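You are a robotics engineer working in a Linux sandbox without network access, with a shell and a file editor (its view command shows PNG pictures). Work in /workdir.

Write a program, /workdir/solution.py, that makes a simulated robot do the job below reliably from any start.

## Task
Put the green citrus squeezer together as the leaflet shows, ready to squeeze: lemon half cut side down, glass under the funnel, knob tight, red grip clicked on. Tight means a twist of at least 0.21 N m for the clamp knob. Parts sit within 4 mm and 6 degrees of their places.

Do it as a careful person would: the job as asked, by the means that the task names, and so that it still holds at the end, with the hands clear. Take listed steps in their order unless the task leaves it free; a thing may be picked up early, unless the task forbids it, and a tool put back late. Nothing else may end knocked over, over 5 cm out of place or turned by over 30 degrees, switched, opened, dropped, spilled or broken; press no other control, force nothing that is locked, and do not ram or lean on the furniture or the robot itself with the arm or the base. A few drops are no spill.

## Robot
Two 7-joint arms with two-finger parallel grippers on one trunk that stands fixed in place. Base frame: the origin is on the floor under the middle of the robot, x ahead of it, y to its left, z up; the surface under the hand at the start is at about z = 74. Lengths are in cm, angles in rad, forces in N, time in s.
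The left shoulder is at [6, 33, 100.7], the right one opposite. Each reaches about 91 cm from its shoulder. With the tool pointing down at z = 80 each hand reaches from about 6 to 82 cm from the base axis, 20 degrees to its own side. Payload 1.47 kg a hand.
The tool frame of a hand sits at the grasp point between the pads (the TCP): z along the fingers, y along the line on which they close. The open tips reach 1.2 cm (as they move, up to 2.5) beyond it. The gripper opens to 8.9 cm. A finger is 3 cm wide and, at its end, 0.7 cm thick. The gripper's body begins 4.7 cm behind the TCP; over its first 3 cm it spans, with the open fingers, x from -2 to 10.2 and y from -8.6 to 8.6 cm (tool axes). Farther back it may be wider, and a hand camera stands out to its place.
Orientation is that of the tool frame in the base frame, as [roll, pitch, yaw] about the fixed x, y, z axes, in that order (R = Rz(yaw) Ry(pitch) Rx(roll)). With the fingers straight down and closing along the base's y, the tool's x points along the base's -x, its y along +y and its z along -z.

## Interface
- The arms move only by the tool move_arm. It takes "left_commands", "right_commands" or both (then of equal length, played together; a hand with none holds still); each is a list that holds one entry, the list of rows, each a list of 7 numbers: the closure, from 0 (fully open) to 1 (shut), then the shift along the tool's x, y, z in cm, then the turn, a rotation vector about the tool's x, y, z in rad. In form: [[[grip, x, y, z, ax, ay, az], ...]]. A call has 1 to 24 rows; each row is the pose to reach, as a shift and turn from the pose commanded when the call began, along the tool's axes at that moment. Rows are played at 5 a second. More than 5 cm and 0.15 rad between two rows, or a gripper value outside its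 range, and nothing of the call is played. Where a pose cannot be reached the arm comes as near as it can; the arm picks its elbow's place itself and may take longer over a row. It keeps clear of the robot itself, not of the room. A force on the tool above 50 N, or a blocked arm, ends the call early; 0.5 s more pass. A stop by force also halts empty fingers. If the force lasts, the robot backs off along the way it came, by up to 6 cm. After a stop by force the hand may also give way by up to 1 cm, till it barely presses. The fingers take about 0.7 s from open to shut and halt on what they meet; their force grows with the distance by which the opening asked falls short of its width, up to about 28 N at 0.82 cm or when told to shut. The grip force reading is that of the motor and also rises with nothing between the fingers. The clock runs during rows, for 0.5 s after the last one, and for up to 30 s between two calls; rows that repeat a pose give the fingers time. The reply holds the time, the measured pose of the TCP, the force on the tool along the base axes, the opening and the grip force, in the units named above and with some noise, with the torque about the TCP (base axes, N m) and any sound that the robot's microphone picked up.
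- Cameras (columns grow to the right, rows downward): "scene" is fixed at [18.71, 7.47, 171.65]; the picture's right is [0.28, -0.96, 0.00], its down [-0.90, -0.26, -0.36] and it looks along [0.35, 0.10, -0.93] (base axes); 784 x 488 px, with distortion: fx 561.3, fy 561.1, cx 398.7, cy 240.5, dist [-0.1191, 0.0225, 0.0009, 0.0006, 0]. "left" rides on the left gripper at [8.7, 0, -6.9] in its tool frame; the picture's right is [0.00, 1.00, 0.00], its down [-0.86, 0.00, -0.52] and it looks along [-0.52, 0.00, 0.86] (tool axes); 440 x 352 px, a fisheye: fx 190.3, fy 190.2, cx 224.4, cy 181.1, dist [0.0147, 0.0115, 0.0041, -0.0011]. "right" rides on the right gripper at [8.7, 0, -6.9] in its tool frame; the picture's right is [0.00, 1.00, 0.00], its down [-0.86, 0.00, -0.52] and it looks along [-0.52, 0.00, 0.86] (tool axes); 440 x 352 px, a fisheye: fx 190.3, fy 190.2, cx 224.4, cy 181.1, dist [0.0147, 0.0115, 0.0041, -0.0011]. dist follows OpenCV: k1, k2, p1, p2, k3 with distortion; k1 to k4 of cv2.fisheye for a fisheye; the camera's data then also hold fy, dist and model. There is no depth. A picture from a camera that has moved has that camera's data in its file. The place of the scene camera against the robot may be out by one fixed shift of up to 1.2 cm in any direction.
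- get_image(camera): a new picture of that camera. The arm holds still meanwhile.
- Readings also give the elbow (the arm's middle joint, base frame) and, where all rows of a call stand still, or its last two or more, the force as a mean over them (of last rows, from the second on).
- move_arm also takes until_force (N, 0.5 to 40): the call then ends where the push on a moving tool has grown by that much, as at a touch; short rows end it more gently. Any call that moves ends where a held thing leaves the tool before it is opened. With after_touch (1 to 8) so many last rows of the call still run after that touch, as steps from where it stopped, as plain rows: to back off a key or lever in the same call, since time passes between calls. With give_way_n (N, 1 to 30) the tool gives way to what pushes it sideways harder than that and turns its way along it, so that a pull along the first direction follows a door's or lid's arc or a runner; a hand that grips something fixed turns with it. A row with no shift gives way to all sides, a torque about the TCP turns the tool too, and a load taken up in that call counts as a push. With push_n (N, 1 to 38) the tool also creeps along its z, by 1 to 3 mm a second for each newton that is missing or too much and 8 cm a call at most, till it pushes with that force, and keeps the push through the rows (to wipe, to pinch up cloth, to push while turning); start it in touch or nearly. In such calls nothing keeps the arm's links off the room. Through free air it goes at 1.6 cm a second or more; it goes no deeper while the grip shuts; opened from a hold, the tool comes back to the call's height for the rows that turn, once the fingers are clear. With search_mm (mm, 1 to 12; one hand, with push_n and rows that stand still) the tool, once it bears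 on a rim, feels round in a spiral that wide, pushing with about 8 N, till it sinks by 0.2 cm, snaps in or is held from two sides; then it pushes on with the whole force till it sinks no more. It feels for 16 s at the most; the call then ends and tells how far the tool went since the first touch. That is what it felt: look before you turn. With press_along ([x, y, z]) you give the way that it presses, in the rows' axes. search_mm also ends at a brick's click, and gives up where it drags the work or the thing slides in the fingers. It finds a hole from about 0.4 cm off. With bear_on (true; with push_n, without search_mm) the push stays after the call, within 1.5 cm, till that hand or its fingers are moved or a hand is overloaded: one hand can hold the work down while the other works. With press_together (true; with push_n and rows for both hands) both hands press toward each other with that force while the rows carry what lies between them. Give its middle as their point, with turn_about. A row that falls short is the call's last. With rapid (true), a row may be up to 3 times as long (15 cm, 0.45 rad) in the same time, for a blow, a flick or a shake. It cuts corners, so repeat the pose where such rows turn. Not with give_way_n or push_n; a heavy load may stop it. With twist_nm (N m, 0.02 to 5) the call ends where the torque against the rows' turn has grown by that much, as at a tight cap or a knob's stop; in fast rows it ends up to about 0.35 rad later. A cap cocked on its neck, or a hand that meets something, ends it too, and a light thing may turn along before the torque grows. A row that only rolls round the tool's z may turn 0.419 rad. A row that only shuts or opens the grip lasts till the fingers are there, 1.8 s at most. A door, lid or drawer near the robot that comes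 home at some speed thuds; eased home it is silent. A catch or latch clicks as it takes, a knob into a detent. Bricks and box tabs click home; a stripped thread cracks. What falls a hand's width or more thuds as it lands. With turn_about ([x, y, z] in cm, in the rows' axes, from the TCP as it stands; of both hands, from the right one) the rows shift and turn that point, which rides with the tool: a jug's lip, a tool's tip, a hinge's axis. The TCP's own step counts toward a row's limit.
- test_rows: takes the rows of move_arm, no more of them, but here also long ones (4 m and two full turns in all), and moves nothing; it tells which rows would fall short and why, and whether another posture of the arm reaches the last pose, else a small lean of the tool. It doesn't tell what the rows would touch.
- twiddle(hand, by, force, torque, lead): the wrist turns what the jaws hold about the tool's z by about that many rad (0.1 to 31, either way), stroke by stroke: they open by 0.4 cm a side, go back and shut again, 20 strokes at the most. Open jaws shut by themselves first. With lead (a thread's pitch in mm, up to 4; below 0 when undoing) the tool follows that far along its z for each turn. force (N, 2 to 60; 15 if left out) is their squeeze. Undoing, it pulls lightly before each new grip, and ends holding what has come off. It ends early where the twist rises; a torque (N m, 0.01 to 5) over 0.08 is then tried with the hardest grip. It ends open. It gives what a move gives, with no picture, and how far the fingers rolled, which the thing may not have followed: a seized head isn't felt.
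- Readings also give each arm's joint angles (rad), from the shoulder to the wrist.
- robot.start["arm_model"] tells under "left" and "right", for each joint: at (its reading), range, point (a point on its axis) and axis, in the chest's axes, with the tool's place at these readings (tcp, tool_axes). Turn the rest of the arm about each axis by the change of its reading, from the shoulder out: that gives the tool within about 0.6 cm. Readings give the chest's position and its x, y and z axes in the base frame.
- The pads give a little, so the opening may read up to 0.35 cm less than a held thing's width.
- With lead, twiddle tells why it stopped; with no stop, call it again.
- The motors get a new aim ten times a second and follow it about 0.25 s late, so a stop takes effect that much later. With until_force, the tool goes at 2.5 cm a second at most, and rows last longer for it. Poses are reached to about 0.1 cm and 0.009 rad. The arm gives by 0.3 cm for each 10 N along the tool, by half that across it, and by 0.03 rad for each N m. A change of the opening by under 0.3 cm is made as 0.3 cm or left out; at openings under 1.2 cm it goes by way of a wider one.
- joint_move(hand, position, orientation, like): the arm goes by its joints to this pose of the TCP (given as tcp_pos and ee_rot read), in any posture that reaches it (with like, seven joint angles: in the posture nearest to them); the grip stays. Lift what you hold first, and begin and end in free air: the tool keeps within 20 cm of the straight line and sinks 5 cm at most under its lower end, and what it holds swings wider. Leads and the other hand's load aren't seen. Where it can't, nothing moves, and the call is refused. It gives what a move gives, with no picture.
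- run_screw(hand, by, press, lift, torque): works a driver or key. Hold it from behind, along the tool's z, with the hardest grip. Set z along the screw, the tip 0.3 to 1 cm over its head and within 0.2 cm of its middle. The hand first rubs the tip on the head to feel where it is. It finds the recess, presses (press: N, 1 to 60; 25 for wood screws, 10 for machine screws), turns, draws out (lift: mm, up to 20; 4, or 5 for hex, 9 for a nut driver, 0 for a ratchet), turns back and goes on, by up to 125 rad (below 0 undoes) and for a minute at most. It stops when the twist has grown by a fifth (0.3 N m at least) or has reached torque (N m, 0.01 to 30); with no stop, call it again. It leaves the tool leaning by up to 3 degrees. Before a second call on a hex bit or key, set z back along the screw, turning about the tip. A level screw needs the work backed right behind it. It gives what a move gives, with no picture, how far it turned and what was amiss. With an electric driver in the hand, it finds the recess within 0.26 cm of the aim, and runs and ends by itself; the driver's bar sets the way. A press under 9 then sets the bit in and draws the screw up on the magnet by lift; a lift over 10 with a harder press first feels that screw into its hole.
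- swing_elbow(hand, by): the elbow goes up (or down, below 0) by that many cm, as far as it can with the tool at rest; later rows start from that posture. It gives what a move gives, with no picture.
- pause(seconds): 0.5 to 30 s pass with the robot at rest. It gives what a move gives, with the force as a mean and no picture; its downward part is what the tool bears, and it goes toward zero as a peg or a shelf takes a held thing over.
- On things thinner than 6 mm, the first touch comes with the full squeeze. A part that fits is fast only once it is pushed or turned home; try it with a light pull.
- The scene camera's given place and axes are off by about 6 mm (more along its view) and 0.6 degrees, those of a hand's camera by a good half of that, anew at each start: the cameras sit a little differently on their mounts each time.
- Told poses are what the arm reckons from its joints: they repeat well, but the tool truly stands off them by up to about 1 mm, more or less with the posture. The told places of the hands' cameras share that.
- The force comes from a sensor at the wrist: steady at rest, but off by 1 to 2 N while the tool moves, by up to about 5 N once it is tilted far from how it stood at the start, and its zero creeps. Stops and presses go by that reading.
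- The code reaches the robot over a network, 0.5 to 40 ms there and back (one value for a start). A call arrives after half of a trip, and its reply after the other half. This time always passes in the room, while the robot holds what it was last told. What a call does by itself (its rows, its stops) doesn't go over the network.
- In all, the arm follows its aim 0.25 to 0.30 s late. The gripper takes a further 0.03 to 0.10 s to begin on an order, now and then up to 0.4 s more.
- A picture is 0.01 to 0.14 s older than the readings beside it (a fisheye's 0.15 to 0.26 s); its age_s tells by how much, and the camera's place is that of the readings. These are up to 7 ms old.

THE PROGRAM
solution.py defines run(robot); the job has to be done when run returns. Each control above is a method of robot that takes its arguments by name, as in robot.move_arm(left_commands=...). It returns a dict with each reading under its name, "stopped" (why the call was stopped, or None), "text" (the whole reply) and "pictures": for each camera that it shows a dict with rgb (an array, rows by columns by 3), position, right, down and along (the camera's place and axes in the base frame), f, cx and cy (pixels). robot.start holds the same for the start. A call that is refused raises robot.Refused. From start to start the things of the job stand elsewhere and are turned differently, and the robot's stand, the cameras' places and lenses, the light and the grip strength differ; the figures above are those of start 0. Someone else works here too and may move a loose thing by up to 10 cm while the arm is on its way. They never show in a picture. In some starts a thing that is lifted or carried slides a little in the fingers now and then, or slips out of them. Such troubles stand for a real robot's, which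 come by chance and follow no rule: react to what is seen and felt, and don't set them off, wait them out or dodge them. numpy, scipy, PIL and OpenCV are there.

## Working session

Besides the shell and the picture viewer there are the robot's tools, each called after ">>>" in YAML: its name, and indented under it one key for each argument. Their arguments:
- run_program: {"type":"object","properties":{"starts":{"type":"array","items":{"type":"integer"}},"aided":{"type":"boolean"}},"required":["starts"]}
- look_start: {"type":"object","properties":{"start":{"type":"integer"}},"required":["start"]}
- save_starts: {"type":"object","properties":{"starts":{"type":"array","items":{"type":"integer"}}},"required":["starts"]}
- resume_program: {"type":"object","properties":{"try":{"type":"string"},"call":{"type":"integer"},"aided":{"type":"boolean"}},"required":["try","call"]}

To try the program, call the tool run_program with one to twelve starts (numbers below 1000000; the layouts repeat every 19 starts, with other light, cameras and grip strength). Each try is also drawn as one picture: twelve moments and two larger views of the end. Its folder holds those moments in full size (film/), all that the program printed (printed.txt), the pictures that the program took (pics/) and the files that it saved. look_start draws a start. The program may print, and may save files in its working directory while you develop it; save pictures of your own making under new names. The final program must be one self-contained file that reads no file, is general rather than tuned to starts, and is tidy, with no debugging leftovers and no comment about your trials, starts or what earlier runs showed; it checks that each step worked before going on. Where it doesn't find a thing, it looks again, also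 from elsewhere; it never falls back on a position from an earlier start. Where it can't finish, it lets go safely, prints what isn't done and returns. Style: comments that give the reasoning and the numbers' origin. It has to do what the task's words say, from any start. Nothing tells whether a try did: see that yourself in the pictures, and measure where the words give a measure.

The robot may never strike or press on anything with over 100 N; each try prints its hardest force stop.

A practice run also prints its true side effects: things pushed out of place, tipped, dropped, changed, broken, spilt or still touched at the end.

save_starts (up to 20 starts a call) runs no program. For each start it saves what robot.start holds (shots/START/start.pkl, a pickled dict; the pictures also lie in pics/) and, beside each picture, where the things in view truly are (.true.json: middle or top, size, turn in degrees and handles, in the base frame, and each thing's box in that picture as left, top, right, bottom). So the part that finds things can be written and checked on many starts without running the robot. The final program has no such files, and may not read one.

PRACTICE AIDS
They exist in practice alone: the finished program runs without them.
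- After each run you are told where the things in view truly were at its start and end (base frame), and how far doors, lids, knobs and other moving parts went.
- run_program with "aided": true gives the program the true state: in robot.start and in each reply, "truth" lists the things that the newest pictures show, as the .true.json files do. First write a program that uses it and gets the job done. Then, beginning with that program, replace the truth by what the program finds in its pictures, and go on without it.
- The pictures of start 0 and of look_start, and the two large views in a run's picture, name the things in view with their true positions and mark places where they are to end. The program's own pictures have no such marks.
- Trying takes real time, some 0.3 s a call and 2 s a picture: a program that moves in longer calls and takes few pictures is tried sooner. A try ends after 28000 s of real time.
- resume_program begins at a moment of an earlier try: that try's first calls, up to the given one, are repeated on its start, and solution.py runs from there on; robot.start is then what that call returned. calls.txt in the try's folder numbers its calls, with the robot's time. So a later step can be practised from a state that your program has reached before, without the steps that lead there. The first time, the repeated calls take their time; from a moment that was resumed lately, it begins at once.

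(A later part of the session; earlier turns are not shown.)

```bash
cd /workdir && cat src/45_top.py
```

```text
# ---------------------------------------------------------------- finding
# A picture is laid out on the table's plane. The table is plain, so whatever
# differs from it there is a thing, and a shape's silhouette tells which.

CELL = 0.25
GRID = np.stack(np.meshgrid(np.arange(24, 100, CELL), np.arange(-56, 76, CELL), TABLE, indexing="ij"), -1)[:, :, 0]


def cell_of(point):
    return np.rint((np.asarray(point)[..., :2] - GRID[0, 0, :2]) / CELL).astype(int)


def grown(mask, cm):
    """The mask made wider by so many cm, or narrower below 0."""
    n = 2 * int(round(abs(cm) / CELL)) + 1
    change = cv2.dilate if cm > 0 else cv2.erode
    return change(mask.astype(np.uint8), cv2.getStructuringElement(cv2.MORPH_ELLIPSE, (n, n))) > 0


def largest(mask):
    labels = ndimage.label(mask)[0]
    return labels == 1 + np.bincount(labels.ravel(), minlength=2)[1:].argmax()


def cut(image, corner, size):
    """A window of a map, with zeros beyond the map's border."""
    move = np.float32([[1, 0, -corner[1]], [0, 1, -corner[0]]])
    return cv2.warpAffine(image, move, (int(size[1]), int(size[0])), flags=cv2.INTER_NEAREST)


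def ramp(values, none, full):
    return np.clip((values - none) / (full - none), 0, 1).astype(np.float32)


def surface(colour, plain, sample):
    """Follow the light and shade of the surface that the sample cells show: its colour, and where it lies bare."""
    usual = np.median(colour[sample], 0)
    likely = bare = plain & (np.abs(colour - usual) < (0.6, 0.035, 0.05)).all(2)
    for _ in range(3):
        weight = bare.astype(np.float32)[..., None]
        ground = cv2.GaussianBlur(colour * weight, (0, 0), 8) + 0.002 * usual
        ground /= cv2.GaussianBlur(weight, (0, 0), 8)[..., None] + 0.002
        bare = likely & (np.abs(colour - ground) < (0.08, 0.02, 0.03)).all(2)
    return ground, bare


def paints(contrast, rough):
    """How well each cell fits each colour. The contrasts are logarithms; shadows darken the table by up to 0.3."""
    light, red, yellow = contrast.transpose(2, 0, 1)
    maps = dict(green=ramp(red, -0.09, -0.16), red=ramp(red, 0.2, 0.36), yellow=ramp(yellow, 0.2, 0.45))
    grey = 1 - np.max(list(maps.values()), 0)
    maps["odd"] = np.max([ramp(light, -0.28, -0.45), ramp(light, 0.08, 0.16), ramp(red, -0.007, -0.016),
                          ramp(yellow, -0.014, -0.03), ramp(rough, 10, 18), 1 - grey], 0)
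    maps["black"] = grey * ramp(light, -0.5, -0.78)
    maps["steel"] = grey * maps["odd"] * (1 - 0.4 * ramp(light, -0.8, -1.1))
    maps["clear"] = grey * ramp(red, -0.005, -0.013) * ramp(light, -0.45, -0.25) * ramp(yellow, -0.07, -0.04)
    return maps


class TopView:
    def __init__(self, picture):
        self.picture, self.eye = picture, picture.frame[:3, 3]
        uv, coarse = picture.project(GRID), GRID[::4, ::4]
        covered = picture.hidden(coarse.reshape(-1, 3), picture.loads).reshape(coarse.shape[:2])
        # Pixels per cm along the line of sight, where they are fewest.
        self.sharpness = picture.data["f"] * (self.eye[2] - TABLE) / ((GRID - self.eye) ** 2).sum(2)
        self.seen = picture.inside(uv, 6) & (self.sharpness > 2.2) & ~grown(covered.repeat(4, 0).repeat(4, 1), 1)
        self.open = self.seen
        smooth, dx, dy = picture.slopes
        rgb = picture.sample(smooth, uv) + 10
        r, g, b = np.log(rgb).transpose(2, 0, 1)
        colour = cv2.GaussianBlur(np.dstack([(r + g + b) / 3, r - g, g - b]), (0, 0), 0.8)
        rough = cv2.blur(picture.sample(np.sqrt((dx * dx + dy * dy).mean(2)), uv) / rgb.mean(2), (3, 3))
        # The work table is what most of the ground ahead of the robot shows.
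        ahead = self.seen & (np.abs(GRID[..., :2] - (60, 20)) < (18, 42)).all(2)
        ahead = ahead if ahead.any() else ~ahead
        rough /= np.percentile(rough[ahead], 35) + 1e-6
        plain = self.seen & (rough < 2.2)
        ground, bare = surface(colour, plain, ahead & (rough < 2.2))
        # Its edge is a line that parts it from a floor of much the same colour.
        self.tables = [largest(grown(bare, -0.25))]
        # A part may also stand on the paler table that joins it on the right.
        beside = largest(plain & (colour[..., 0] > ground[..., 0] - 0.1) & (colour[..., 2] < ground[..., 2] - 0.06))
        if beside.sum() * CELL ** 2 > 100 and GRID[beside][:, 1].mean() < 0:
            pale = surface(colour, plain & ~bare, beside)[0]
            nearer = ndimage.distance_transform_edt(~beside) < ndimage.distance_transform_edt(~self.tables[0])
            ground = np.where(nearer[..., None], pale, ground)
            self.tables.append(beside)
        self.paints = paints(colour - ground, rough)

    def silhouette(self, shape, at):
        """The corner cell of a window round the shape, and the cells in it that the shape covers."""
        points = apply(at, shape.beads)
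        reach = (self.eye[2] - TABLE) / np.maximum(self.eye[2] - points[:, 2:], 0.2 * (self.eye[2] - TABLE))
        cells = cell_of(self.eye + (points - self.eye) * reach)
        corner = np.clip(cells.min(0) - 9, 0, np.array(GRID.shape[:2]) - 1)
        end = np.maximum(cells.max(0) + 9, corner + 1)
        window, back = GRID[corner[0]:end[0], corner[1]:end[1]], inv(at)
        mask = shape.hides(apply(back, window.reshape(-1, 3)), apply(back, self.eye), 0)
        return corner, mask.reshape(window.shape[:2])

    def explain(self, things, top):
        """Leave open only that part of the table's top which these things don't account for."""
        covered = np.zeros(self.seen.shape, bool)
        for thing in things:
            if thing.carrier is None and thing.kind != "other":
                (i, j), mask = self.silhouette(thing.shape if thing.kind != "glass" else SILHOUETTES["glass"], thing.pose)
                covered[i:i + mask.shape[0], j:j + mask.shape[1]] |= mask
        self.open = self.seen & top & ~grown(covered, 0.75)
        return self

    def worth(self, point, cells):
        """How good a view of this place these cells give, in pixels per cm."""
        return cut(np.float32(np.minimum(self.sharpness, 9) * cells), cell_of(point) - 12, (25, 25)).mean()

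    def overlap(self, kind, at, reach):
        """For each shift within reach (cells): the right colour inside the silhouette, its area, that colour round it."""
        corner, mask = self.silhouette(SILHOUETTES[kind], at)
        size = np.array(mask.shape) + 2 * reach
        seen = cut(self.open.view(np.uint8), corner - reach, size).astype(np.float32)
        paint = cut(self.paints[PAINT.get(kind, "steel")], corner - reach, size) * seen
        rim = 0.3 * (grown(mask, 0.5) & ~mask) + (grown(mask, 1.75) & ~grown(mask, 0.5))
        # What can't be seen counts a little against the shape, so that it isn't found behind things.
        return [cv2.matchTemplate(image, np.float32(cells), cv2.TM_CCORR)
                for image, cells in ((paint, mask), (0.1 + 0.9 * seen, mask), (paint, rim))]


def table_top(views):
    """The cells within the outlines of the tables that these views show."""
    top = np.zeros(GRID.shape[:2], np.uint8)
    for k in (0, 1):
        cells = np.vstack([np.argwhere(table) for v in views for table in v.tables[k:k + 1]] + [np.zeros((0, 2))])
        if len(cells):
            cv2.fillConvexPoly(top, cv2.convexHull(cells[:, ::-1].astype(np.int32)), 1)
    return grown(top, -0.5)


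class Spot:
    """A patch of the table where something unexplained stands."""

    def __init__(self, cells, colours):
        self.points, self.colours = GRID[cells], colours
        self.middle = (self.points.min(0) + self.points.max(0)) / 2
        self.radius = np.linalg.norm(self.points - self.middle, axis=1).max()
        self.depths = CELL * ndimage.distance_transform_edt(cells)[cells]
        self.solid = self.depths.max() > 1.15  # thinner spots are shadows and the table's edge


def spots(views, known):
    """Patches that most views see covered: seen from elsewhere, a thing covers other table, but the same foot."""
    top = table_top(views)
    weights = [np.minimum(v.sharpness, 9) ** 2 * v.explain(known, top).open for v in views]
    total = np.sum(weights, 0) + 1e-3
    mean = {name: sum(w * v.paints[name] for w, v in zip(weights, views)) / total for name in views[0].paints}
    labels, count = ndimage.label(grown(grown(grown(mean["odd"] > 0.55, -0.25), 0.75), -0.5))
    patches = (labels == k for k in range(1, count + 1))
    return [Spot(cells, {name: m[cells].sum() * CELL ** 2 for name, m in mean.items()})
            for cells in patches if cells.sum() * CELL ** 2 > 2]


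def placings(kind, spot):
    """The ways in which a part may rest with its middle on a spot, and the step in yaw between them."""
    period = dict(grip=np.pi, rod=np.pi, knob=np.pi / 4).get(kind, 2 * np.pi)
    count = 1 if kind in ROUND_KINDS else dict(grip=8, rod=15, knob=1).get(kind, 16)
    poses = [resting(kind, 0, 0, k * period / count) for k in range(count)]
    return [shifted(at, (spot.middle - apply(at, SILHOUETTES[kind].ball[0])) * (1, 1, 0)) for at in poses], period / count


def likeness(kind, at, views, reach):
    """The best overlap (0 to 1) of silhouette and colour within reach cm of the pose, and the pose that has it."""
    cells = int(reach / CELL)
    inside, area, round_it = np.sum([v.overlap(kind, at, cells) for v in views], 0)
    score = inside / (area + 1) * inside / (inside + round_it + 1)
    best = np.unravel_index(score.argmax(), score.shape)
    return float(score[best]), shifted(at, np.r_[(np.array(best) - cells) * CELL, 0])


def spun(kind, at, angle):
    """A resting part turned about the upright through its middle."""
    return turned_about(at, apply(at, SILHOUETTES[kind].ball[0]), EZ * angle)


def fit(kind, spot, views, known):
    """The part that would explain a spot best, and how well: the overlap of its silhouette times its edges' support."""
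    size = SILHOUETTES[kind].ball[1]
    if spot.colours[PAINT.get(kind, "steel")] < 0.15 * size ** 2 or spot.radius < (0.8 if kind == "rod" else 0.35) * size:
        return 0.0, None
    worths = np.array([v.worth(spot.middle, v.open) for v in views])
    views = [views[i] for i in np.argsort(-worths)[:4] if worths[i] >= 0.5 * worths.max()]
    pictures = [v.picture for v in views]
    reach = np.clip(abs(spot.radius - size) + 1.5, 1.5, 8)
    poses, step = placings(kind, spot)
    rough = sorted((likeness(kind, at, views[:2], reach) for at in poses), key=lambda r: -r[0])
    found = [(0.0, None)]
    for at in [at for score, at in rough[:3] if score > max(0.3, 0.85 * rough[0][0])]:
        turns = (0,) if kind in ROUND_KINDS else np.arange(-2, 3) * step / 5
        thing = Thing(kind, max((likeness(kind, spun(kind, at, a), views, 1) for a in turns), key=lambda r: r[0])[1])
        if kind == "rod":
            edges = rod_ends(thing, pictures)
        else:
            edges = measure(on_table(thing, 0.3, step / 4), pictures, known)
        found.append((edges * likeness(kind, thing.pose, views, 0.25)[0], thing))
    return max(found, key=lambda f: f[0])


def rod_ends(rod, pictures):
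    """Slide the rod, and turn it end for end, to where its middle line changes at its ends and at the collar's.

    Its long edges are of no use: the polished steel mirrors the table. Returns how clear the changes are (0 to 1).
    """
    along = np.arange(-25, 10 * ROD_LENGTH + 26) / 10
    strip = np.stack(np.meshgrid((0.0,), (-0.25, 0, 0.25), along, indexing="ij"), -1)[0]
    strip[..., 0] -= 0.35  # the top of the rod
    change = np.zeros(len(along))
    for picture in pictures:
        colour = np.log(picture.sample(picture.slopes[0], picture.project(apply(rod.pose, strip))) + 10)
        step = np.linalg.norm(ndimage.gaussian_filter1d(colour, 2, axis=1, order=1), axis=2).mean(0)
        change += step / (step + 3 * np.median(step) + 1e-6) / len(pictures)
    marks = np.array([0, ROD_STUB, ROD_COLLAR, ROD_LENGTH])
    clear, slide, turned = max((np.interp(slide + (ROD_LENGTH - marks if turned else marks), along, change).mean(), slide, turned)
                               for slide in np.arange(-10, 11) / 10 for turned in (False, True))
    rod.pose = shifted(rod.pose, slide * rod.pose[:3, 2] * (1, 1, 0))
    rod.pose = spun("rod", rod.pose, np.pi * turned)
    return clear


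def identify(kinds, patches, views, known):
    """Share the spots out among the wanted kinds so that the fits are best in sum; returns (score, thing) pairs."""
    fits = {kind: [fit(kind, spot, views, known) for spot in patches] for kind in set(kinds)}
    table = np.array([[score for score, _ in fits[kind]] for kind in kinds]).reshape(len(kinds), len(patches))
    shared = [fits[kinds[i]][j] for i, j in zip(*linear_sum_assignment(-table ** 2)) if table[i, j] > 0]
    found = []
    for score, thing in sorted(shared, key=lambda f: -f[0]):
        if all(np.linalg.norm((thing.middle - t.middle)[:2]) > 2.5 for _, t in found):  # two spots, one thing
            found.append((score, thing))
    return found


def hole_vote(grip, pictures, others):
    """Above 0 where the pictures show the grip's hole at the end where the pose has it, below 0 where at the other."""
    ring, vote = np.array([heading(a) for a in np.arange(8) * np.pi / 4]), 0.0
    for picture, (z, outward) in product(pictures, ((0, -1), (GRIP_LENGTH, 1))):
        at = picture.placed(grip)
        points = apply(at, np.stack([0.25 * ring, 0.88 * ring]) + z * EZ)
        ray, uv = picture.frame[:3, 3] - points.mean((0, 1)), picture.project(points)
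        sharpness = picture.data["f"] * outward * (at[:3, 2] @ ray) / (ray @ ray)
        hidden = picture.hidden(points.reshape(-1, 3), [t for t in others if t is not grip]).any()
        if sharpness > 1.5 and picture.inside(uv).all() and not hidden:
            middle, wall = np.median(picture.sample(picture.slopes[0], uv)[..., 0], 1)
            vote += outward * sharpness ** 2 * (middle / (wall + 1) - 0.77)  # a hole has 0.3 to 0.7 of the wall's light
    return vote


def face_grip(grip, pictures, others):
    """Turn the pose of a lying grip end for end if need be; tells whether it did."""
    wrong = hole_vote(grip, pictures, others) < 0
    if wrong:
        grip.pose = spun("grip", grip.pose, np.pi)
    return wrong


def find_parts(kinds, views, known):
    """Two rounds: once a part is accounted for, another that stands close beside it has a spot of its own."""
    found, left = [], list(kinds)
    for _ in range(2):
        for score, part in identify(left, spots(views, known + found), views, known + found) if left else ():
            if score > 0.25:
                found.append(part)
                left.remove(part.kind)
    return found


def clutter(views, known):
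    """Whatever else stands about, as heaps that are the higher the wider they are."""
    heaps, skins = Shape(), cKDTree(np.vstack([apply(t.pose, t.shape.skin)[:, :2] for t in known]))
    for spot in spots(views, known):
        if spot.solid and np.median(skins.query(spot.points[:, :2])[0]) > 2:  # nearer than that it is a thing's shadow
            heaps.skin = np.vstack([heaps.skin, spot.points + np.minimum(1 + 3.4 * spot.depths, 11)[:, None] * EZ])
    heaps.points = np.zeros((1, 3))
    return Thing("other", np.eye(4), shape=heaps)


def find_stand(views):
    """The stand as the newest view that shows it well has it. One view alone needs no calibration."""
    for view in views[::-1]:
        score, stand = max([fit("stand", spot, [view], []) for spot in spots([view], [])] + [(0.0, None)],
                           key=lambda f: f[0])
        if score > 0.45:
            return stand
    return None


def find_leaflet(views):
    """The leaflet's foot is a straight line of 42 cm, with table before it and at its ends, and none behind it."""
    table = grown(np.any([t for v in views for t in v.tables], 0), 0.75)
    covered = np.float32(np.any([v.seen for v in views], 0) * np.where(table, -1, 1))
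    x, y = np.meshgrid(np.arange(-56, 57) * CELL, np.arange(-112, 113) * CELL, indexing="ij")
    found = []
    for yaw in np.radians(np.arange(-20, 21, 2)):
        deep, wide = x * np.cos(yaw) + y * np.sin(yaw), np.abs(y * np.cos(yaw) - x * np.sin(yaw))
        zones = ((deep > 0) & (deep < 7) & (wide < 21), (deep < 0) & (deep > -3) & (wide < 21),
                 (deep > 0) & (deep < 4) & (wide > 21) & (wide < 26))
        pattern = sum(share * zone / zone.sum() for share, zone in zip((0.5, -0.3, -0.2), zones))
        score = cv2.filter2D(covered, -1, np.float32(pattern), borderType=cv2.BORDER_CONSTANT)
        best = np.unravel_index(score.argmax(), score.shape)
        found.append((score[best], yaw, *GRID[best][:2]))
    score, yaw, x, y = max(found)
    if score < 0.55:
        return None
    leaflet = Thing("leaflet", resting("leaflet", x, y, yaw))
    measure(on_table(leaflet, 0.5, 0.015), [v.picture for v in views], [])
    return leaflet
```

```bash
cd /workdir && cat src/50_arm.py src/55_grasps.py
```

```text
# ---------------------------------------------------------------- the arms

TURN_COST = 20.0  # cm of shift that count as much as 1 rad of turn
ROW_SHIFT, ROW_TURN = 3.0, 0.13  # a row in free air; the limits are 5 cm and 0.15 rad


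class Arm:
    """Kinematics from the told arm model. Its least-change tracking matches the robot's own choice of elbow."""

    def __init__(self, start, hand):
        model, chest, axes = start["arm_model"][hand], np.array(start["chest position"]), np.array(start["chest axes"])
        self.home = np.array(model["at"])
        self.low, self.high = np.array(model["range"]).T
        self.points, self.axes = np.array(model["point"]) @ axes + chest, unit(np.array(model["axis"]) @ axes)
        self.tool = pose(np.array(model["tcp"]) @ axes + chest,
                         Rotation.from_matrix((np.array(model["tool_axes"]) @ axes).T).as_matrix())
        self.cross = np.array([np.cross(np.eye(3), a) for a in self.axes])
        self.cross2 = self.cross @ self.cross
        self.shoulder = self.points[0]

    def forward(self, Q):
        """Joint points, joint axes and tool poses for rows of joint angles."""
        d = (Q - self.home)[..., None, None]
        turns = np.eye(3) + np.sin(d) * self.cross + (1 - np.cos(d)) * self.cross2
        R, t = np.tile(np.eye(3), (len(Q), 1, 1)), np.zeros((len(Q), 3))
        points, axes, T = np.empty((len(Q), 7, 3)), np.empty((len(Q), 7, 3)), np.zeros((len(Q), 4, 4))
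        for j in range(7):
            points[:, j], axes[:, j] = R @ self.points[j] + t, R @ self.axes[j]
            R = R @ turns[:, j]
            t = points[:, j] - R @ self.points[j]
        T[:, :3, :3], T[:, :3, 3], T[:, 3, 3] = R @ self.tool[:3, :3], R @ self.tool[:3, 3] + t, 1
        return points, axes, T

    def track(self, Q, goals, rounds, free_roll=False):
        """Joint angles for the goal poses, reached from Q by the least change; and the error that is left."""
        low, high = self.low.copy(), self.high.copy()
        if free_roll:
            low[6], high[6] = -20, 20
        for k in range(rounds + 1):
            points, axes, T = self.forward(Q)
            turn = rotvec(goals[:, :3, :3] @ T[:, :3, :3].transpose(0, 2, 1))
            error = np.c_[goals[:, :3, 3] - T[:, :3, 3], TURN_COST * turn]
            if k == rounds:
                return Q, np.linalg.norm(error, axis=1)
            J = np.concatenate([np.cross(axes, T[:, None, :3, 3] - points), TURN_COST * axes], 2)
            willing = J * np.clip(np.minimum(Q - low, high - Q) / 0.3, 0.02, 1)[..., None]
            step = (willing @ np.linalg.solve(J.transpose(0, 2, 1) @ willing + np.eye(6), error[..., None]))[..., 0]
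            step *= np.minimum(1, 0.3 / (np.abs(step).max(1, keepdims=True) + 1e-9))
            Q = np.clip(Q + step, low + 0.02, high - 0.02)

    def solve(self, goals, rest):
        """The postures in which the arm arrives at the goals from its rest posture, wrist roll within its range."""
        Q, start = np.tile(rest, (len(goals), 1)), self.forward(rest[None])[2][0]
        lean = np.array([swing(start[:3, 2], g[:3, 2]) for g in goals])
        for f in np.linspace(0, 1, 9)[1:]:
            between = np.tile(np.eye(4), (len(goals), 1, 1))
            between[:, :3, :3] = Rotation.from_rotvec(f * lean).as_matrix() @ start[:3, :3]
            between[:, :3, 3] = start[:3, 3] + f * (goals[:, :3, 3] - start[:3, 3])
            Q, _ = self.track(Q, between, 2, True)
        _, axes, T = self.forward(Q)
        Q[:, 6] += (rotvec(goals[:, :3, :3] @ T[:, :3, :3].transpose(0, 2, 1)) * axes[:, 6]).sum(1)
        Q, error = self.track(Q, goals, 6, True)
        Q[:, 6] = wrap(Q[:, 6])
        return Q, error

    def room(self, Q):
        """How far the joints are from their ends; the elbow's end is the stretched arm, at 0.41 rad."""
        return np.minimum(np.minimum(Q - self.low, self.high - Q).min(-1), Q[..., 3] - 0.41)

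    def balls(self, Q, gap, load=None):
        """Middles and radii of balls that hold hand, load and forearm; and how many of them belong to the hand."""
        points, _, T = self.forward(Q)
        local = hand_balls(round(gap, 1))
        if load is not None:
            local = np.vstack([local, np.c_[apply(load.pose, load.shape.beads), np.full(len(load.shape.beads), 0.2)]])
        f = np.linspace(0, 1, 7)[:, None]
        middles = [T[:, None, :3, 3] + local[:, :3] @ T[:, :3, :3].transpose(0, 2, 1),
                   points[:, None, 4] * (1 - f) + points[:, None, 3] * f]
        return np.concatenate(middles, 1), np.r_[local[:, 3], 7.0, 6.5, 6.0, 6.0, 6.5, 7.0, 7.5], len(local)

    def whole(self, q, gap):
        """Rows of x, y, z and radius for the entire arm, down to its foot."""
        middles, radii, _ = self.balls(q[None], gap)
        elbow = self.forward(q[None])[0][0, 3]
        trunk = np.vstack([np.linspace(elbow, self.shoulder, 6)[1:], self.shoulder - EZ * np.array([[8], [16], [24]])])
        return np.vstack([np.c_[middles[0], radii], np.c_[trunk, np.full(len(trunk), 8.0)]])


class Room:
    """What an arm must keep clear of: skin points, the table, the wall behind it, and the robot itself."""

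    def __init__(self, points, wall, other_arm, shoulder):
        self.tree, self.wall, self.shoulder = cKDTree(points), wall, shoulder
        self.other = other_arm[other_arm[:, 3] > 2]

    def clearance(self, middles, radii, hand_count):
        gaps = np.empty(middles.shape[:2])
        for group in (radii < 1, (radii >= 1) & (radii < 3), radii >= 3):
            far = radii[group].max() + 3
            distance = self.tree.query(middles[:, group], distance_upper_bound=far)[0]
            gaps[:, group] = np.minimum(distance, far)
        gaps = np.minimum(gaps, self.wall - middles[..., 0]) - radii
        # The table's height is well known, so fingertips and load may come close to it.
        above = middles[..., 2] - TABLE - radii
        gaps = np.minimum(gaps, np.where(radii < 1, np.maximum(above, 12 * above), above))
        large = radii > 2
        robot = np.linalg.norm(middles[:, large, None] - self.other[:, :3], axis=3) - self.other[:, 3]
        # The robot keeps some 3 cm from itself; the arm's own foot and shoulder are 9 cm thick.
        own = middles[:, :hand_count + 1] - self.shoulder
        own[..., 2] = np.maximum(own[..., 2] - 4, 0)
        own = np.linalg.norm(own, axis=2) - radii[:hand_count + 1] - 9
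        return np.min([gaps.min(1), (robot.min(2) - radii[large]).min(1) - 3, own.min(1) - 1], 0).clip(max=3)


def straight(a, b, shift=ROW_SHIFT, turn=ROW_TURN):
    """Poses from a (left out) to b along a straight line."""
    d, w = b[:3, 3] - a[:3, 3], rotvec(b[:3, :3] @ a[:3, :3].T)
    n = int(max(1, np.ceil(np.linalg.norm(d) / shift - 1e-6), np.ceil(np.linalg.norm(w) / turn - 1e-6)))
    return [pose(a[:3, 3] + f * d, pose(turn=f * w)[:3, :3] @ a[:3, :3]) for f in np.arange(1, n + 1) / n]


def turnings(a, b):
    """Ways to turn from a to b, as (angle, function of 0..1): about the upright or the tool's axis, either way round."""
    Ra, Rb, ways = a[:3, :3], b[:3, :3], []
    lean = swing(Ra[:, 2], Rb[:, 2])
    roll = yaw_of((pose(turn=lean)[:3, :3] @ Ra).T @ Rb)
    tip = swing(EZ, Ra @ Rb.T @ EZ) * -1
    spin = yaw_of(Rb @ (pose(turn=tip)[:3, :3] @ Ra).T)
    for extra in (0, 2 * np.pi):
        r, s = roll - np.copysign(extra, roll), spin - np.copysign(extra, spin)
        ways.append((np.linalg.norm(tip) + abs(s), lambda f, s=s: (yawed(f * s) @ pose(turn=f * tip))[:3, :3] @ Ra))
        if min(-Ra[2, 2], -Rb[2, 2]) < 0.99:
            ways.append((np.linalg.norm(lean) + abs(r) + 0.5,
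                         lambda f, r=r: pose(turn=f * lean)[:3, :3] @ Ra @ yawed(f * r)[:3, :3]))
    return ways


def route(a, b, vias, turning):
    """Poses from a to b through the points vias; the tool turns between the first and the last of them."""
    angle, turned = turning
    line = np.array(vias, float)
    run = np.r_[0, np.cumsum(np.linalg.norm(np.diff(line, axis=0), axis=1) + 1e-6)]
    n = int(max(1, np.ceil(run[-1] / ROW_SHIFT), np.ceil(angle / ROW_TURN)))
    middle = [pose([np.interp(f * run[-1], run, line[:, k]) for k in range(3)], turned(f)) for f in np.arange(n + 1) / n]
    first = straight(a, middle[0]) if np.linalg.norm(line[0] - a[:3, 3]) > 0.01 else []
    last = straight(middle[-1], b) if np.linalg.norm(line[-1] - b[:3, 3]) > 0.01 else []
    return first + middle[1:] + last


def via_choices(a, b):
    """Batches of waypoints: the direct line, then over things, then round them nearer the robot, then anywhere."""
    p, q = a[:3, 3], b[:3, 3]

    def at(point, z):
        return np.r_[point[:2], max(point[2], TABLE + z)]

    yield [[p, q], [p + 3 * EZ, q + 3 * EZ], [p - 6 * a[:3, 2], q - 6 * b[:3, 2]]]
    heights = (12, 19, 27, 33, 40)
    yield [v for z in heights for v in ([at(p, z), at(q, z)], [at(p, z), q], [p, at(q, z)])]
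    yield [[at(p, min(z, 14)), (x, (p[1] + q[1]) / 2, TABLE + z), at(q, min(z, 14))]
           for x in (32, 42, 52) for z in (14, 26, 36)]
    rng = np.random.default_rng(1)
    for spread in (6, 10, 14, 18):
        yield [[p + rng.uniform(0, 6) * unit(EZ * rng.random() - a[:3, 2]),
                at(p + rng.normal(size=3) * spread - EX * spread / 2, 10),
                at(q + rng.normal(size=3) * spread - EX * spread / 2, 10),
                q + rng.uniform(0, 6) * unit(EZ * rng.random() - b[:3, 2])] for _ in range(14)]


def follow(arm, Q, paths, room, gap, load, free_roll=False):
    """Track several paths at once. Returns, per path and pose, joints, tracking error and clearance."""
    n = max(map(len, paths))
    goals = np.array([list(p) + [p[-1]] * (n - len(p)) for p in paths])
    joints, errors = np.empty((len(paths), n, 7)), np.empty((len(paths), n))
    for k in range(n):
        Q, errors[:, k] = arm.track(Q, goals[:, k], 3, free_roll)
        joints[:, k] = Q
    clear = np.full(errors.shape, -9.0)
    for i in np.flatnonzero(errors.max(1) < 0.2):
        m = len(paths[i])
        clear[i, :m] = room.clearance(*arm.balls(joints[i, :m], gap, load))
        clear[i, m:] = clear[i, m - 1]
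    return joints, errors, clear


def plan_route(arm, q, a, b, room, gap, load, tail=()):
    """The shortest of many ways from a to b that the arm can follow, and from whose end it can go on along tail."""
    ways = turnings(a, b)
    here = room.clearance(*arm.balls(q[None], gap, load))[0]
    for batch in via_choices(a, b):
        paths = [route(a, b, vias, way) for vias in batch for way in ways]
        joints, errors, clear = follow(arm, np.tile(q, (len(paths), 1)), paths, room, gap, load)
        for i in np.argsort([len(p) for p in paths], kind="stable"):
            places = np.array([T[:3, 3] for T in paths[i]])
            n, there = len(places), clear[i, len(places) - 1]
            # 1.2 cm to spare, except where the way has to begin or end closer than that.
            needed = np.min([np.full(n, 1.2), here - 0.1 + 0.1 * np.linalg.norm(places - a[:3, 3], axis=1),
                             max(there, 0.15) - 0.1 + 0.1 * np.linalg.norm(places - b[:3, 3], axis=1)], 0)
            jump = np.abs(np.diff(np.vstack([q, joints[i, :n]]), axis=0)).max()
            slack = min(0.06, arm.room(q) - 0.01)
            if (clear[i, :n] < needed).any() or jump > 0.45 or arm.room(joints[i, :n]).min() < slack:
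                continue
            if len(tail):
                after, error, free = follow(arm, joints[i, n - 1:n], [tail], room, gap, None)
                if error.max() > 0.1 or free.min() < -0.1 or arm.room(after).min() < 0.04:
                    continue
            return paths[i]
    return None



# ---------------------------------------------------------------- grasps

class Grasp:
    """A tool pose in a part's frame, the part's width there, the jaws' spare opening, and how little it is liked."""

    def __init__(self, at, width, spare, cost):
        self.at, self.width, self.cost = at, width, cost
        self.opening = min(FULL_GAP, width + spare)


def pinches(width, low, tilts, spare=1.8, azimuths=(0,), centre=(0, 0), cost=0.0, best=0):
    """Grasps across an upright part, leaning by each of tilts (degrees), with the lowest finger corner at height low."""
    found = []
    for azimuth, degrees in product(azimuths, tilts):
        tilt = np.radians(degrees)
        R = pointing(azimuth, tilt)
        # A leaning finger is set forward, so that its low corner comes near the part's axis.
        tip = np.r_[centre, low + FINGER_HALF_WIDTH * abs(np.sin(tilt))] + heading(azimuth) * 0.8 * np.sin(tilt)
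        found.append(Grasp(pose(tip - R[:, 2] * tip_reach(width), R), width, spare, cost + abs(degrees - best) / 30))
    return found


def lying_pinches(kind, width, along, low, tilts, spare):
    """Grasps across a part that lies on the table, at a distance along its own axis."""
    centre = apply(LYING[kind], (0, 0, along))[:2]
    found = pinches(width, low, tilts, spare, (0, np.pi), centre)
    for grasp in found:
        grasp.at = inv(LYING[kind]) @ grasp.at
    return found


SLIGHT = (-24, -12, 0, 8, 16, 24, 32, 40)
BOTH = (0, np.pi)
ROD_HOLD = 7.6  # on the long end; a rod that lies the other way round has its collar there
# Parts that go down the column are held so far from the side that the palm passes it:
# at 38 degrees with the camera on the low side, at 58 with the camera on the high side.
# The widths are those that the jaws read.
GRASPS = dict(
    dish=pinches(5.94, 0.35, SLIGHT, 2.2),
    glass=pinches(5.12, 3.7, SLIGHT, 2.2),
    sleeve=pinches(2.87, 1.9, (38, 42, 48, 0), best=38) + pinches(2.87, 1.9, (-58, -64), best=-58, cost=0.5),
    bracket=pinches(2.7, 0.15, (37, 40, 0, -24), azimuths=BOTH, best=37)
    + pinches(2.7, 0.15, (-58,), azimuths=BOTH, best=-58, cost=0.5),
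    funnel=pinches(7.02, 3.6, SLIGHT[:-1], 1.8),
    strainer=pinches(6.23, 0.75, SLIGHT[:-1], 2.0),
    lemon=pinches(4.8, 0.5, SLIGHT, 2.2),
    head=pinches(2.7, 3.0, (-36, -24, -12, 0, 12, 24, 36), 1.4, BOTH),
    knob=pinches(3.07, 0.45, (0, 12, 24, 36), 2.0),
    rod=lying_pinches("rod", 1.0, ROD_HOLD, 0.12, (-36, -24, -12, 0, 12, 24, 36), 2.2),
    grip=lying_pinches("grip", 2.37, 3.4, 0.3, (-36, -24, -12, 0, 12, 24, 36), 2.0))


def rod_skew(angle):
    """The turn of the lying rod about the upright through the place where it is held."""
    lying = LYING["rod"]
    return inv(lying) @ turned_about(lying, apply(lying, (0, 0, ROD_HOLD)), EZ * angle)


# The turns that leave a part as it was, where it lies (each with the wider opening that it needs) and on its seat.
# A rod too far off to be taken square is taken askew: it swings into line as the jaws shut.
ROUND = [yawed(k * np.pi / 12) for k in range(24)]
PICK_TURNS = dict(bracket=[(np.eye(4), 0)], head=[(np.eye(4), 0)], grip=[(np.eye(4), 0)],
                  knob=[(turn, 0) for turn in ROUND[::3]],
                  rod=[(rod_skew(a), 4 * abs(a)) for a in (0, -0.4, 0.4, -0.75, 0.75)])
SEAT_TURNS = dict(bracket=ROUND[:1], head=ROUND[:1])

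# How far above its seat a part is when it begins to mate, and when the fingers can take it no farther:
# they don't fit into the strainer beside the lemon, and the knob stops on the first thread.
LEAD_IN = dict(dish=0.3, glass=1.3, funnel=3.4, strainer=0.8, lemon=1.5, knob=STUD_TOP - SHOULDER,
               rod=ROD_DEPTH, grip=GRIP_DEPTH)
STOP_SHORT = dict(lemon=1.1, strainer=0.1, knob=0.7, grip=0.2)
HOVER = 6.5  # from this far back the open fingers clear the part that they are to take


class Step:
    def __init__(self, part, host, place):
        self.part, self.host, self.place = part, host, place
        self.lead = LEAD_IN.get(part.kind, STUD_TOP - place[2, 3])
        self.short = STOP_SHORT.get(part.kind, 0.0)
        self.turns = SEAT_TURNS.get(part.kind, ROUND)

    @property
    def seat(self):
        return self.host.pose @ self.place

    def tool_at(self, height, turn, hold):
        """The tool's pose with the part this far above its seat; hold is the tool's pose in the part's frame."""
        return self.seat @ turn @ pose((0, 0, height)) @ hold

    def stops(self, turn, hold):
        """Tool poses with the part in, let go of, half-way in and over its seat."""
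        inserted = self.tool_at(self.short, turn, hold)
        return [inserted, backed(inserted, 3)] + [self.tool_at(f * (self.lead + 1.5), turn, hold) for f in (0.5, 1)]


def backed(T, by):
    return T @ pose((0, 0, -by))


def ease(arm, rest, stops, room, gap):
    """Cost of having the tool at each row's poses in turn: 0 with room to spare, inf where it can't be done."""
    stops = np.array(stops)
    cost = np.full(len(stops), np.inf)
    alive = np.flatnonzero(np.linalg.norm(apply_each(stops[:, 0], (0, 0, -15)) - arm.shoulder, axis=1) < 84)
    if not len(alive):
        return cost
    Q, error = arm.solve(stops[alive, 0], rest)
    total = np.zeros(len(alive))
    for k in range(stops.shape[1]):
        if k:
            Q, error = arm.track(Q, stops[alive, k], 5)
        slack = arm.room(Q)
        keep = (error < 0.08) & (slack > 0.08)
        alive, Q, total, slack = alive[keep], Q[keep], total[keep], slack[keep]
        if not len(alive):
            return cost
        clear = room.clearance(*arm.balls(Q, gap))
        here = 3 * (1 - np.minimum(slack / 0.6, 1)) ** 2 + 3 * (1 - np.minimum(clear / 1.2, 1)) ** 2
        total = np.maximum(total, here + 0.04 * ((Q - rest)[:, :6] ** 2).sum(1))
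        alive, Q, total = alive[clear > 0.05], Q[clear > 0.05], total[clear > 0.05]
        if not len(alive):
            return cost
    cost[alive] = total
    return cost


def apply_each(poses, point):
    return poses[:, :3, :3] @ np.array(point, float) + poses[:, :3, 3]


def pick_stops(tool):
    return [tool, backed(tool, HOVER), shifted(tool, 4 * EZ)]
```

```bash
cd /workdir && cat src/60_body.py src/80_mover.py src/85_watcher.py
```

```text
# ---------------------------------------------------------------- the robot

class Body:
    """The robot's controls in terms of poses in the base frame, and its newest readings."""

    def __init__(self, robot):
        self.robot, self.reply = robot, robot.start
        self.arms = {hand: Arm(robot.start, hand) for hand in HANDS}
        self.cameras = {hand: Camera(hand) for hand in HANDS}
        self.closure = dict.fromkeys(HANDS, 0.0)
        self.sounds = []

    def do(self, control, **arguments):
        self.reply = getattr(self.robot, control)(**arguments)
        if self.reply.get("heard"):
            self.sounds.append(str(self.reply["heard"]))
        return self.reply

    def reading(self, hand, name):
        return np.array(self.reply[f"{hand}_{name}"], float)

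    def tool(self, hand):
        return pose(self.reading(hand, "tcp_pos"), Rotation.from_euler("xyz", self.reading(hand, "ee_rot")).as_matrix())

    def gap(self, hand):
        return max(0.0, float(self.reading(hand, "finger_gap")))

    def joints(self, hand):
        return self.reading(hand, "joint angles")

    def whole_arm(self, hand):
        return self.arms[hand].whole(self.joints(hand), self.gap(hand))

    def play(self, hand, poses, opening=None, **options):
        """Take the tool through the poses; returns why it was stopped, or None."""
        if opening is not None:
            self.closure[hand] = float(np.clip(1 - opening / FULL_GAP, 0, 1))
        poses = list(poses)
        while poses:
            here = self.tool(hand)
            poses = straight(here, poses[0], 4.5, 0.14) + poses[1:]
            steps = np.array([np.r_[T[:3, 3], rotvec(T[:3, :3])] for T in (inv(here) @ T for T in poses[:24])])
            # Far from a call's first pose the rotation vectors spread: begin anew before they pass the limit.
            wide = np.flatnonzero(np.linalg.norm(np.diff(steps[:, 3:], axis=0), axis=1) > 0.148)
            count = wide[0] + 1 if len(wide) else len(steps)
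            rows = [[self.closure[hand], *map(float, step)] for step in steps[:count]]
            if self.do("move_arm", **{f"{hand}_commands": [rows]}, **options)["stopped"]:
                return self.reply["stopped"]
            poses = poses[count:]
        return None

    def line(self, hand, goal, step=ROW_SHIFT, rest=0, **options):
        """Go straight to the goal in rows of that step, and stand there for some rows more."""
        return self.play(hand, straight(self.tool(hand), goal, step) + [goal] * rest, **options)

    def feel(self, hand, way, enough=0.15, force=4.0):
        """Go slowly along the way until something is met; returns the distance that is left.

        The force reading wanders while the tool moves, so a stop counts only when it repeats.
        """
        end, left = self.tool(hand)[:3, 3] + way, np.linalg.norm(way)
        for attempt in range(10):
            stopped = self.line(hand, shifted(self.tool(hand), left * unit(way)), 0.5, until_force=force)
            before, left = left, (end - self.tool(hand)[:3, 3]) @ unit(way)
            if not stopped or left < enough or (attempt and before - left < 0.15):
                break
        return left

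    def settle(self, hand, goal):
        """Go to the goal, and once more for what the arm fell short."""
        return self.line(hand, goal, 1.2) or self.line(hand, goal)

    def jaws(self, hand, opening):
        return self.play(hand, [self.tool(hand)], opening)

    def snap(self, name):
        data = self.robot.get_image(camera=name)["pictures"][name]
        return Picture(data, self.cameras[name], {h: self.tool(h) for h in HANDS}, {h: self.gap(h) for h in HANDS},
                       {h: self.whole_arm(h) for h in HANDS})


# ---------------------------------------------------------------- getting about

class Stuck(Exception):
    """A step can't be done as things are."""


class NoWay(Stuck):
    """No path was found; nothing has been touched."""


def other(hand):
    return HANDS[hand == "left"]


def side(hand):
    return 1 if hand == "left" else -1


def view_pose(target, distance, azimuth, tilt):
    """The tool pose whose camera sees the target 9 degrees above the picture's middle, clear of the fingers."""
    R = pointing(azimuth, tilt)
    along = R @ CAMERA_MOUNT[:3, :3] @ unit([0, -0.16, 1])
    return pose(target - along * distance - R @ CAMERA_MOUNT[:3, 3], R)


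REST = np.array([0, -0.26, 0, 2.04, 0, 1.35, 0])  # elbow up, fingers down: the arms' posture at the start
CLEAR_HEIGHT = TABLE + 30  # a TCP this high passes over stand and leaflet


class Mover(Body):
    """Moves the hands round what is known to stand on the table."""

    def __init__(self, robot):
        super().__init__(robot)
        self.things = []
        self.wall = 92.0  # the nearest that the room's wall is taken to be until the leaflet has been found
        self.parks = {h: [pose((36, 50 * side(h), TABLE + 34), pointing(a * side(h), 0)) for a in (-1, 2, -2, 3)]
                      for h in HANDS}
        self.rest = {h: self.arms[h].solve(self.parks[h][0][None], REST)[0][0] for h in HANDS}

    def load(self, hand):
        return next((t for t in self.things if t.carrier == hand), None)

    def room(self, hand, without=None, parked=False):
        """The obstacles for one arm, with the other one where it is or where it parks."""
        points = [apply(t.pose, t.shape.skin) for t in self.things if t is not without and t.carrier is None]
        arm = self.arms[other(hand)].whole(self.rest[other(hand)], 8) if parked else self.whole_arm(other(hand))
        return Room(np.vstack([np.zeros((1, 3))] + points), self.wall, arm, self.arms[hand].shoulder)

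    def route_to(self, hand, goal, tail, room, gap):
        return plan_route(self.arms[hand], self.joints(hand), self.tool(hand), goal, room, gap, self.load(hand), tail)

    def drive(self, hand, path, room, opening=None, rest=0):
        """Play a planned path, at half speed where the hand is near a thing or low enough to meet an unseen one."""
        arm, gap, load = self.arms[hand], self.gap(hand), self.load(hand)
        joints, _, clear = follow(arm, self.joints(hand)[None], [path], room, gap, load)
        middles, radii, _ = arm.balls(joints[0], gap, load)
        slow = (clear[0] < 2.5) | ((middles[..., 2] - radii).min(1) < TABLE + 10)
        rows = [T for a, b, gently in zip([self.tool(hand)] + path, path, slow)
                for T in straight(a, b, 1.6 if gently else 4, 0.08 if gently else 0.14)]
        return self.play(hand, rows + rows[-1:] * rest, opening)

    def travel(self, hand, goals, tail=lambda goal: (), opening=None, rest=2):
        """Go to the first of the goals to which a way is found, if need be by way of the parking place."""
        gap = max(self.gap(hand), opening or 0)
        for detour in (False, True):
            if detour:
                self.park(hand, afresh=True)
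            room = self.room(hand)
            for goal in goals:
                path = self.route_to(hand, goal, tail(goal), room, gap)
                if path is not None:
                    if self.drive(hand, path, room, opening, rest):
                        self.give_way(hand)
                        raise Stuck(f"the {hand} hand met something on its way")
                    return goal
        raise NoWay(f"no way for the {hand} hand")

    def give_way(self, hand):
        """After an unforeseen touch: 3 cm along the push, and upward."""
        force = self.reading(hand, "contact_force")
        self.line(hand, shifted(self.tool(hand), 2 * unit(force) * (np.linalg.norm(force) > 4) + EZ), 0.8)

    def park(self, hand, afresh=False):
        """Take a hand out of the other's way; afresh also undoes what the elbow has drifted."""
        if np.linalg.norm(self.tool(hand)[:3, 3] - self.parks[hand][0][:3, 3]) > 1:
            room = self.room(hand)
            paths = (self.route_to(hand, goal, (), room, self.gap(hand)) for goal in self.parks[hand])
            path = next((p for p in paths if p is not None), None)
            if path is None or self.drive(hand, path, room):
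                raise Stuck(f"the {hand} hand can't leave the table")
        drift = np.abs(self.joints(hand) - self.rest[hand])[:6].max()
        if drift > (0.3 if afresh else 0.7):
            goal = self.parks[hand][0]
            try:
                self.do("joint_move", hand=hand, position=goal[:3, 3].tolist(), like=self.rest[hand].tolist(),
                        orientation=Rotation.from_matrix(goal[:3, :3]).as_euler("xyz").tolist())
            except self.robot.Refused:
                pass  # the posture that the arm has will do

    def radial(self, hand, point):
        x, y = np.asarray(point)[:2] - self.arms[hand].shoulder[:2]
        return np.arctan2(y, x)

    def views(self, hand, target, distance, azimuth, tilt, margin=2.0):
        """Poses for a look at the target that the arm can take, the nearest to the wished one first."""
        arm, room = self.arms[hand], self.room(hand, parked=True)
        options = np.array(list(product((0, 4, 9), np.arange(-6, 7) * 0.25, (0, -0.2, 0.2, -0.4, 0.4))))
        poses = np.array([view_pose(target, distance + d, azimuth + a, tilt + t) for d, a, t in options])
        Q, error = arm.solve(poses, self.rest[hand])
        cost = np.abs(options) @ (0.15, 1.5, 2) + 2 * (1 - np.minimum(arm.room(Q) / 0.5, 1)) ** 2
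        fit = np.flatnonzero((error < 0.1) & (arm.room(Q) > 0.15))
        if len(fit):
            fit = fit[room.clearance(*arm.balls(Q[fit], FULL_GAP, self.load(hand))) > margin]
        return list(poses[fit[np.argsort(cost[fit])][:4]])

    def look(self, hand, target, distance, azimuth, tilt, margin=2.0):
        """A picture of the target from about there, in a list; none where the arm can't get there."""
        goals = self.views(hand, target, distance, azimuth, tilt, margin)
        if not goals:
            return []
        self.park(other(hand))
        try:
            self.travel(hand, goals)
        except Stuck:
            return []
        return [self.snap(hand)]


# ---------------------------------------------------------------- keeping track

class Moved(Stuck):
    """Things aren't where they were thought to be."""

    def __init__(self, things):
        super().__init__(" and ".join(f"the {t.kind}" for t in things) + " not where expected")
        self.things = things


class Watcher(Mover):
    """Finds the things of the job and keeps track of them."""

    def __init__(self, robot):
        super().__init__(robot)
        self.stand = self.others = self.top = None
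        self.fitted = []
        self.jolted = False  # the stand may have been nudged since it was measured

    def snap(self, name):
        picture = super().snap(name)
        picture.loads = [Thing(t.kind, t.pose, t.carrier) for t in self.things if t.carrier]
        return picture

    def overviews(self, turn=0.0):
        """Four views from above all that stands on the table; between them they show the arms' whole reach."""
        for hand, (x, y, azimuth) in product(HANDS, ((52, 32, -0.7), (56, 6, -1.0))):
            target = np.array([x, y * side(hand), TABLE])
            for picture in self.look(hand, target, 41, self.radial(hand, target) + (azimuth + turn) * side(hand), 0):
                yield TopView(picture)

    def hand_for(self, point):
        """The hand on that side, unless it is full."""
        hand = HANDS[int(point[1] < 5)]
        return other(hand) if self.load(hand) else hand

    def closer_views(self, points, distance=23, turn=0.0):
        """Two views of each group of these points."""
        points = np.array(points)
        while len(points):
            near = np.linalg.norm(points[:, None, :2] - points[:, :2], axis=2) < 15
            group = near[near.sum(1).argmax()]
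            target = np.r_[(points[group].min(0) + points[group].max(0))[:2] / 2, TABLE + 1]
            points, hand = points[~group], self.hand_for(target)
            for azimuth in (0.5 + turn, 1.8 + turn):
                for picture in self.look(hand, target, distance, self.radial(hand, target) + azimuth * side(hand), 0):
                    yield TopView(picture)

    def survey(self):
        """Find stand and leaflet from above, learn on the stand how the cameras sit, then find the parts."""
        for hand in HANDS:
            self.line(hand, shifted(self.tool(hand), max(0, CLEAR_HEIGHT + 4 - self.tool(hand)[2, 3]) * EZ))
        for turn in (0.0, 0.0, 1.6, -1.2):
            try:
                overviews, closer = self.find_landmarks(turn), self.learn_mounts()
                views = [TopView(view.picture) for view in overviews] + closer  # laid out anew with the true mounts
                break
            except Stuck as trouble:
                self.note("TROUBLE", str(trouble))
                self.rise()
        else:
            raise Stuck("the stand wasn't found")
        for leaflet in (t for t in self.things if t.kind == "leaflet"):
            measure(on_table(leaflet, 0.7, 0.02), [v.picture for v in views], [self.stand])
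        self.things += self.find([kind for kind, _, _ in STEPS], views)
        self.see_clutter(views)
        self.top = table_top(views)

    def rise(self):
        """Take the hands up over everything, feeling their way, as what stands near them isn't known."""
        for hand in HANDS:
            if self.tool(hand)[2, 3] < CLEAR_HEIGHT - 1:
                self.feel(hand, (CLEAR_HEIGHT - self.tool(hand)[2, 3]) * unit(EZ - 0.3 * self.tool(hand)[:3, 2]), force=6)

    def find_landmarks(self, turn):
        unseen = Shape(1, 3).block(rectangle(30, 100, -50, 70), 0, 25, weight=0)
        self.things = [Thing("other", pose((0, 0, TABLE)), shape=unseen)]
        for hand in HANDS:
            self.park(hand, afresh=True)
        views = list(self.overviews(turn))
        self.stand, leaflet = views and find_stand(views), views and find_leaflet(views)
        if not self.stand or not leaflet:
            raise Stuck("stand and leaflet aren't both in sight")
        for view in views:
            self.expect_stand(view.picture)
        self.things, self.others = [self.stand, leaflet], None
        self.wall = leaflet.pose[0, 3] + 17  # its strut needs that much table behind it
        self.see_clutter(views)
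        return views

    def expect_stand(self, picture):
        """Before the mounts are known a picture may show the stand 1.5 cm off; beyond that it has been moved."""
        stand = Thing("stand", self.stand.pose)
        if measure(on_table(stand, 0.8, 0.04), [picture], []) < 0.3 and support(stand, [picture], [])[1] > 60:
            raise Moved([self.stand])

    @property
    def known(self):
        return [t for t in self.things if t is not self.others]

    def see_clutter(self, views):
        self.things, self.others = self.known, clutter(views, self.known)
        self.things.append(self.others)

    def learn_mounts(self):
        """Each camera looks at the stand from four sides."""
        pictures, target = [], apply(self.stand.pose, (2.5, 0, 9))
        for hand, (azimuth, tilt) in product(HANDS[::-1], ((-1.5, 0), (-0.5, 0.5), (0.5, 0.1), (1.5, 0.5))):
            for picture in self.look(hand, target, 25, self.radial(hand, target) + azimuth * side(hand), tilt, 2.5):
                self.expect_stand(picture)
                pictures.append(picture)
        for camera in self.cameras.values():
            camera.fix = np.eye(4)
        calibrate([on_table(self.stand, 1, 0.05)] + [open_fingers(hand) for hand in HANDS], pictures, [self.stand],
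                  list(self.cameras.values()), 0.6)
        agreeing = [p.camera.name for p in pictures if support(self.stand, [p], [])[0] > 0.42]
        self.note("calibrated", np.array([support(self.stand, [p], [])[0] for p in pictures]))
        if len(agreeing) < len(pictures) or min(map(agreeing.count, HANDS)) < 2:
            raise Stuck("the views of the stand don't agree")
        return [TopView(picture) for picture in pictures]

    def find(self, kinds, views):
        """Find parts in the views; go closer where they show a find dimly, or a spot that may be a missing part."""
        visited = [np.zeros(3)]
        for _ in range(4):
            found = find_parts(kinds, views, self.known)
            places = [part.middle for part in found]
            if len(found) < len(kinds):
                places += [spot.middle for spot in spots(views, self.known + found) if spot.radius < 12]
            places = [p for p in places if sorted(v.worth(p, v.seen) for v in views)[-1] < 4.5
                      and np.linalg.norm(p - visited, axis=1).min() > 6]
            if not places:
                break
            views += self.closer_views(places)
            visited += places
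        for part in found:
            if part.kind == "grip":
                face_grip(part, [v.picture for v in views], self.known + found)
        return found

    def search(self, lost):
        """Find things anew: round where they were, then all over the table, then once more from other sides."""
        if self.stand in lost:
            self.search_stand(nearby=False)
        lost = [t for t in lost if t is not self.stand]
        self.things = [t for t in self.things if t not in lost]
        places, views = [t.middle for t in lost], []
        for more in (self.closer_views(places, 30), self.overviews(), self.closer_views(places, 25, -1.6),
                     self.overviews(1.6)):
            views += more if lost else ()
            for found in self.find([t.kind for t in lost], views) if lost and views else ():
                thing = min((t for t in lost if t.kind == found.kind), key=lambda t: np.linalg.norm(t.middle - found.middle))
                thing.pose = found.pose
                lost.remove(thing)
                self.things.append(thing)
                skin = self.others.shape.skin
                self.others.shape.skin = skin[np.linalg.norm((skin - thing.middle)[:, :2], axis=1) > thing.shape.ball[1] + 1]
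        if lost:
            raise Stuck(f"the {lost[0].kind} is nowhere to be seen")

    def search_stand(self, nearby=True):
        """Measure the stand anew: from three sides where it stood, or else from high above."""
        if nearby:
            seen = Thing("stand", self.stand.pose)
            pictures, doubt = self.inspect(self.stand, 25, (-1.2, 0, 1.2)), on_table(seen, 0.4, 0.04)
            score = measure(doubt, pictures, [t for t in self.things if t is not self.stand])
            self.note("restand", len(pictures), score, doubt.x[[0, 1, 5]])
            if score > 0.5:
                return self.move_stand(seen.pose)
        self.rise()
        reach = Shape(1, 2).lathe([(11, 0), (11, 24)], weight=0)  # all that the column may now stand in
        self.things.append(Thing("other", self.stand.pose, shape=reach))
        try:
            for turn in (0.0, -1.6, 1.2):
                views = list(self.closer_views([self.stand.middle], 41, turn))
                stand = find_stand(views)
                if stand:
                    measure(on_table(stand, 0.3, 0.02), [v.picture for v in views], [])
                    self.move_stand(stand.pose)
                    self.jolted = True
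                    return
        finally:
            self.things.pop()
        raise Stuck("the stand is nowhere to be seen")

    def move_stand(self, to):
        change, self.jolted = to @ inv(self.stand.pose), False
        for thing in [self.stand] + self.fitted:
            thing.pose = change @ thing.pose

    def check_stand(self, picture):
        """One picture measures the stand to about 2 mm: enough to tell that it has been moved or nudged."""
        seen = Thing("stand", self.stand.pose)
        doubt = Unknown(seen, (0.3, 0.3, 0.02, 0, 0, 0.03), pose(seen.pose[:3, 3]))
        others = [t for t in self.things if t is not self.stand]
        score, (before, outline) = measure(doubt, [picture], others), support(self.stand, [picture], others)
        self.note("stand", before, score, outline, doubt.x[[0, 1, 5]])
        if outline > 60 and score < 0.35:
            raise Moved([self.stand])
        if outline > 60 and before < 0.6 * score and np.linalg.norm(doubt.x * (1, 1, 0, 0, 0, 6)) > 0.35:
            self.jolted = True
            raise Moved([])

    def check_loose(self, picture, but):
        """Anything loose near the hand that the picture should show, and doesn't, may now stand in its way."""
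        gone = []
        for thing in self.known:
            near = np.linalg.norm((thing.middle - but.middle)[:2]) < 22
            if near and thing not in self.fitted + [but] and thing.kind != "leaflet":
                score, outline = support(thing, [picture], self.things, 1.5)
                self.note("  near", thing.kind, score, outline)
                gone += [thing] * bool(outline > 40 and score < 0.2)
        if gone:
            raise Moved(gone)

    def note(self, *what):
        pass

    def inspect(self, thing, distance=20, azimuths=(-0.8, 0.8)):
        """Pictures of a thing from several sides, taken by the hand that is free and nearer."""
        target = thing.middle
        hands = sorted(HANDS, key=lambda h: (bool(self.load(h)), np.linalg.norm(self.tool(h)[:3, 3] - target)))
        pictures = []
        for hand, azimuth in product(hands, azimuths):
            if len(pictures) < len(azimuths):
                pictures += self.look(hand, target, distance, self.radial(hand, target) + azimuth * side(hand), 0.5)
        return pictures
```

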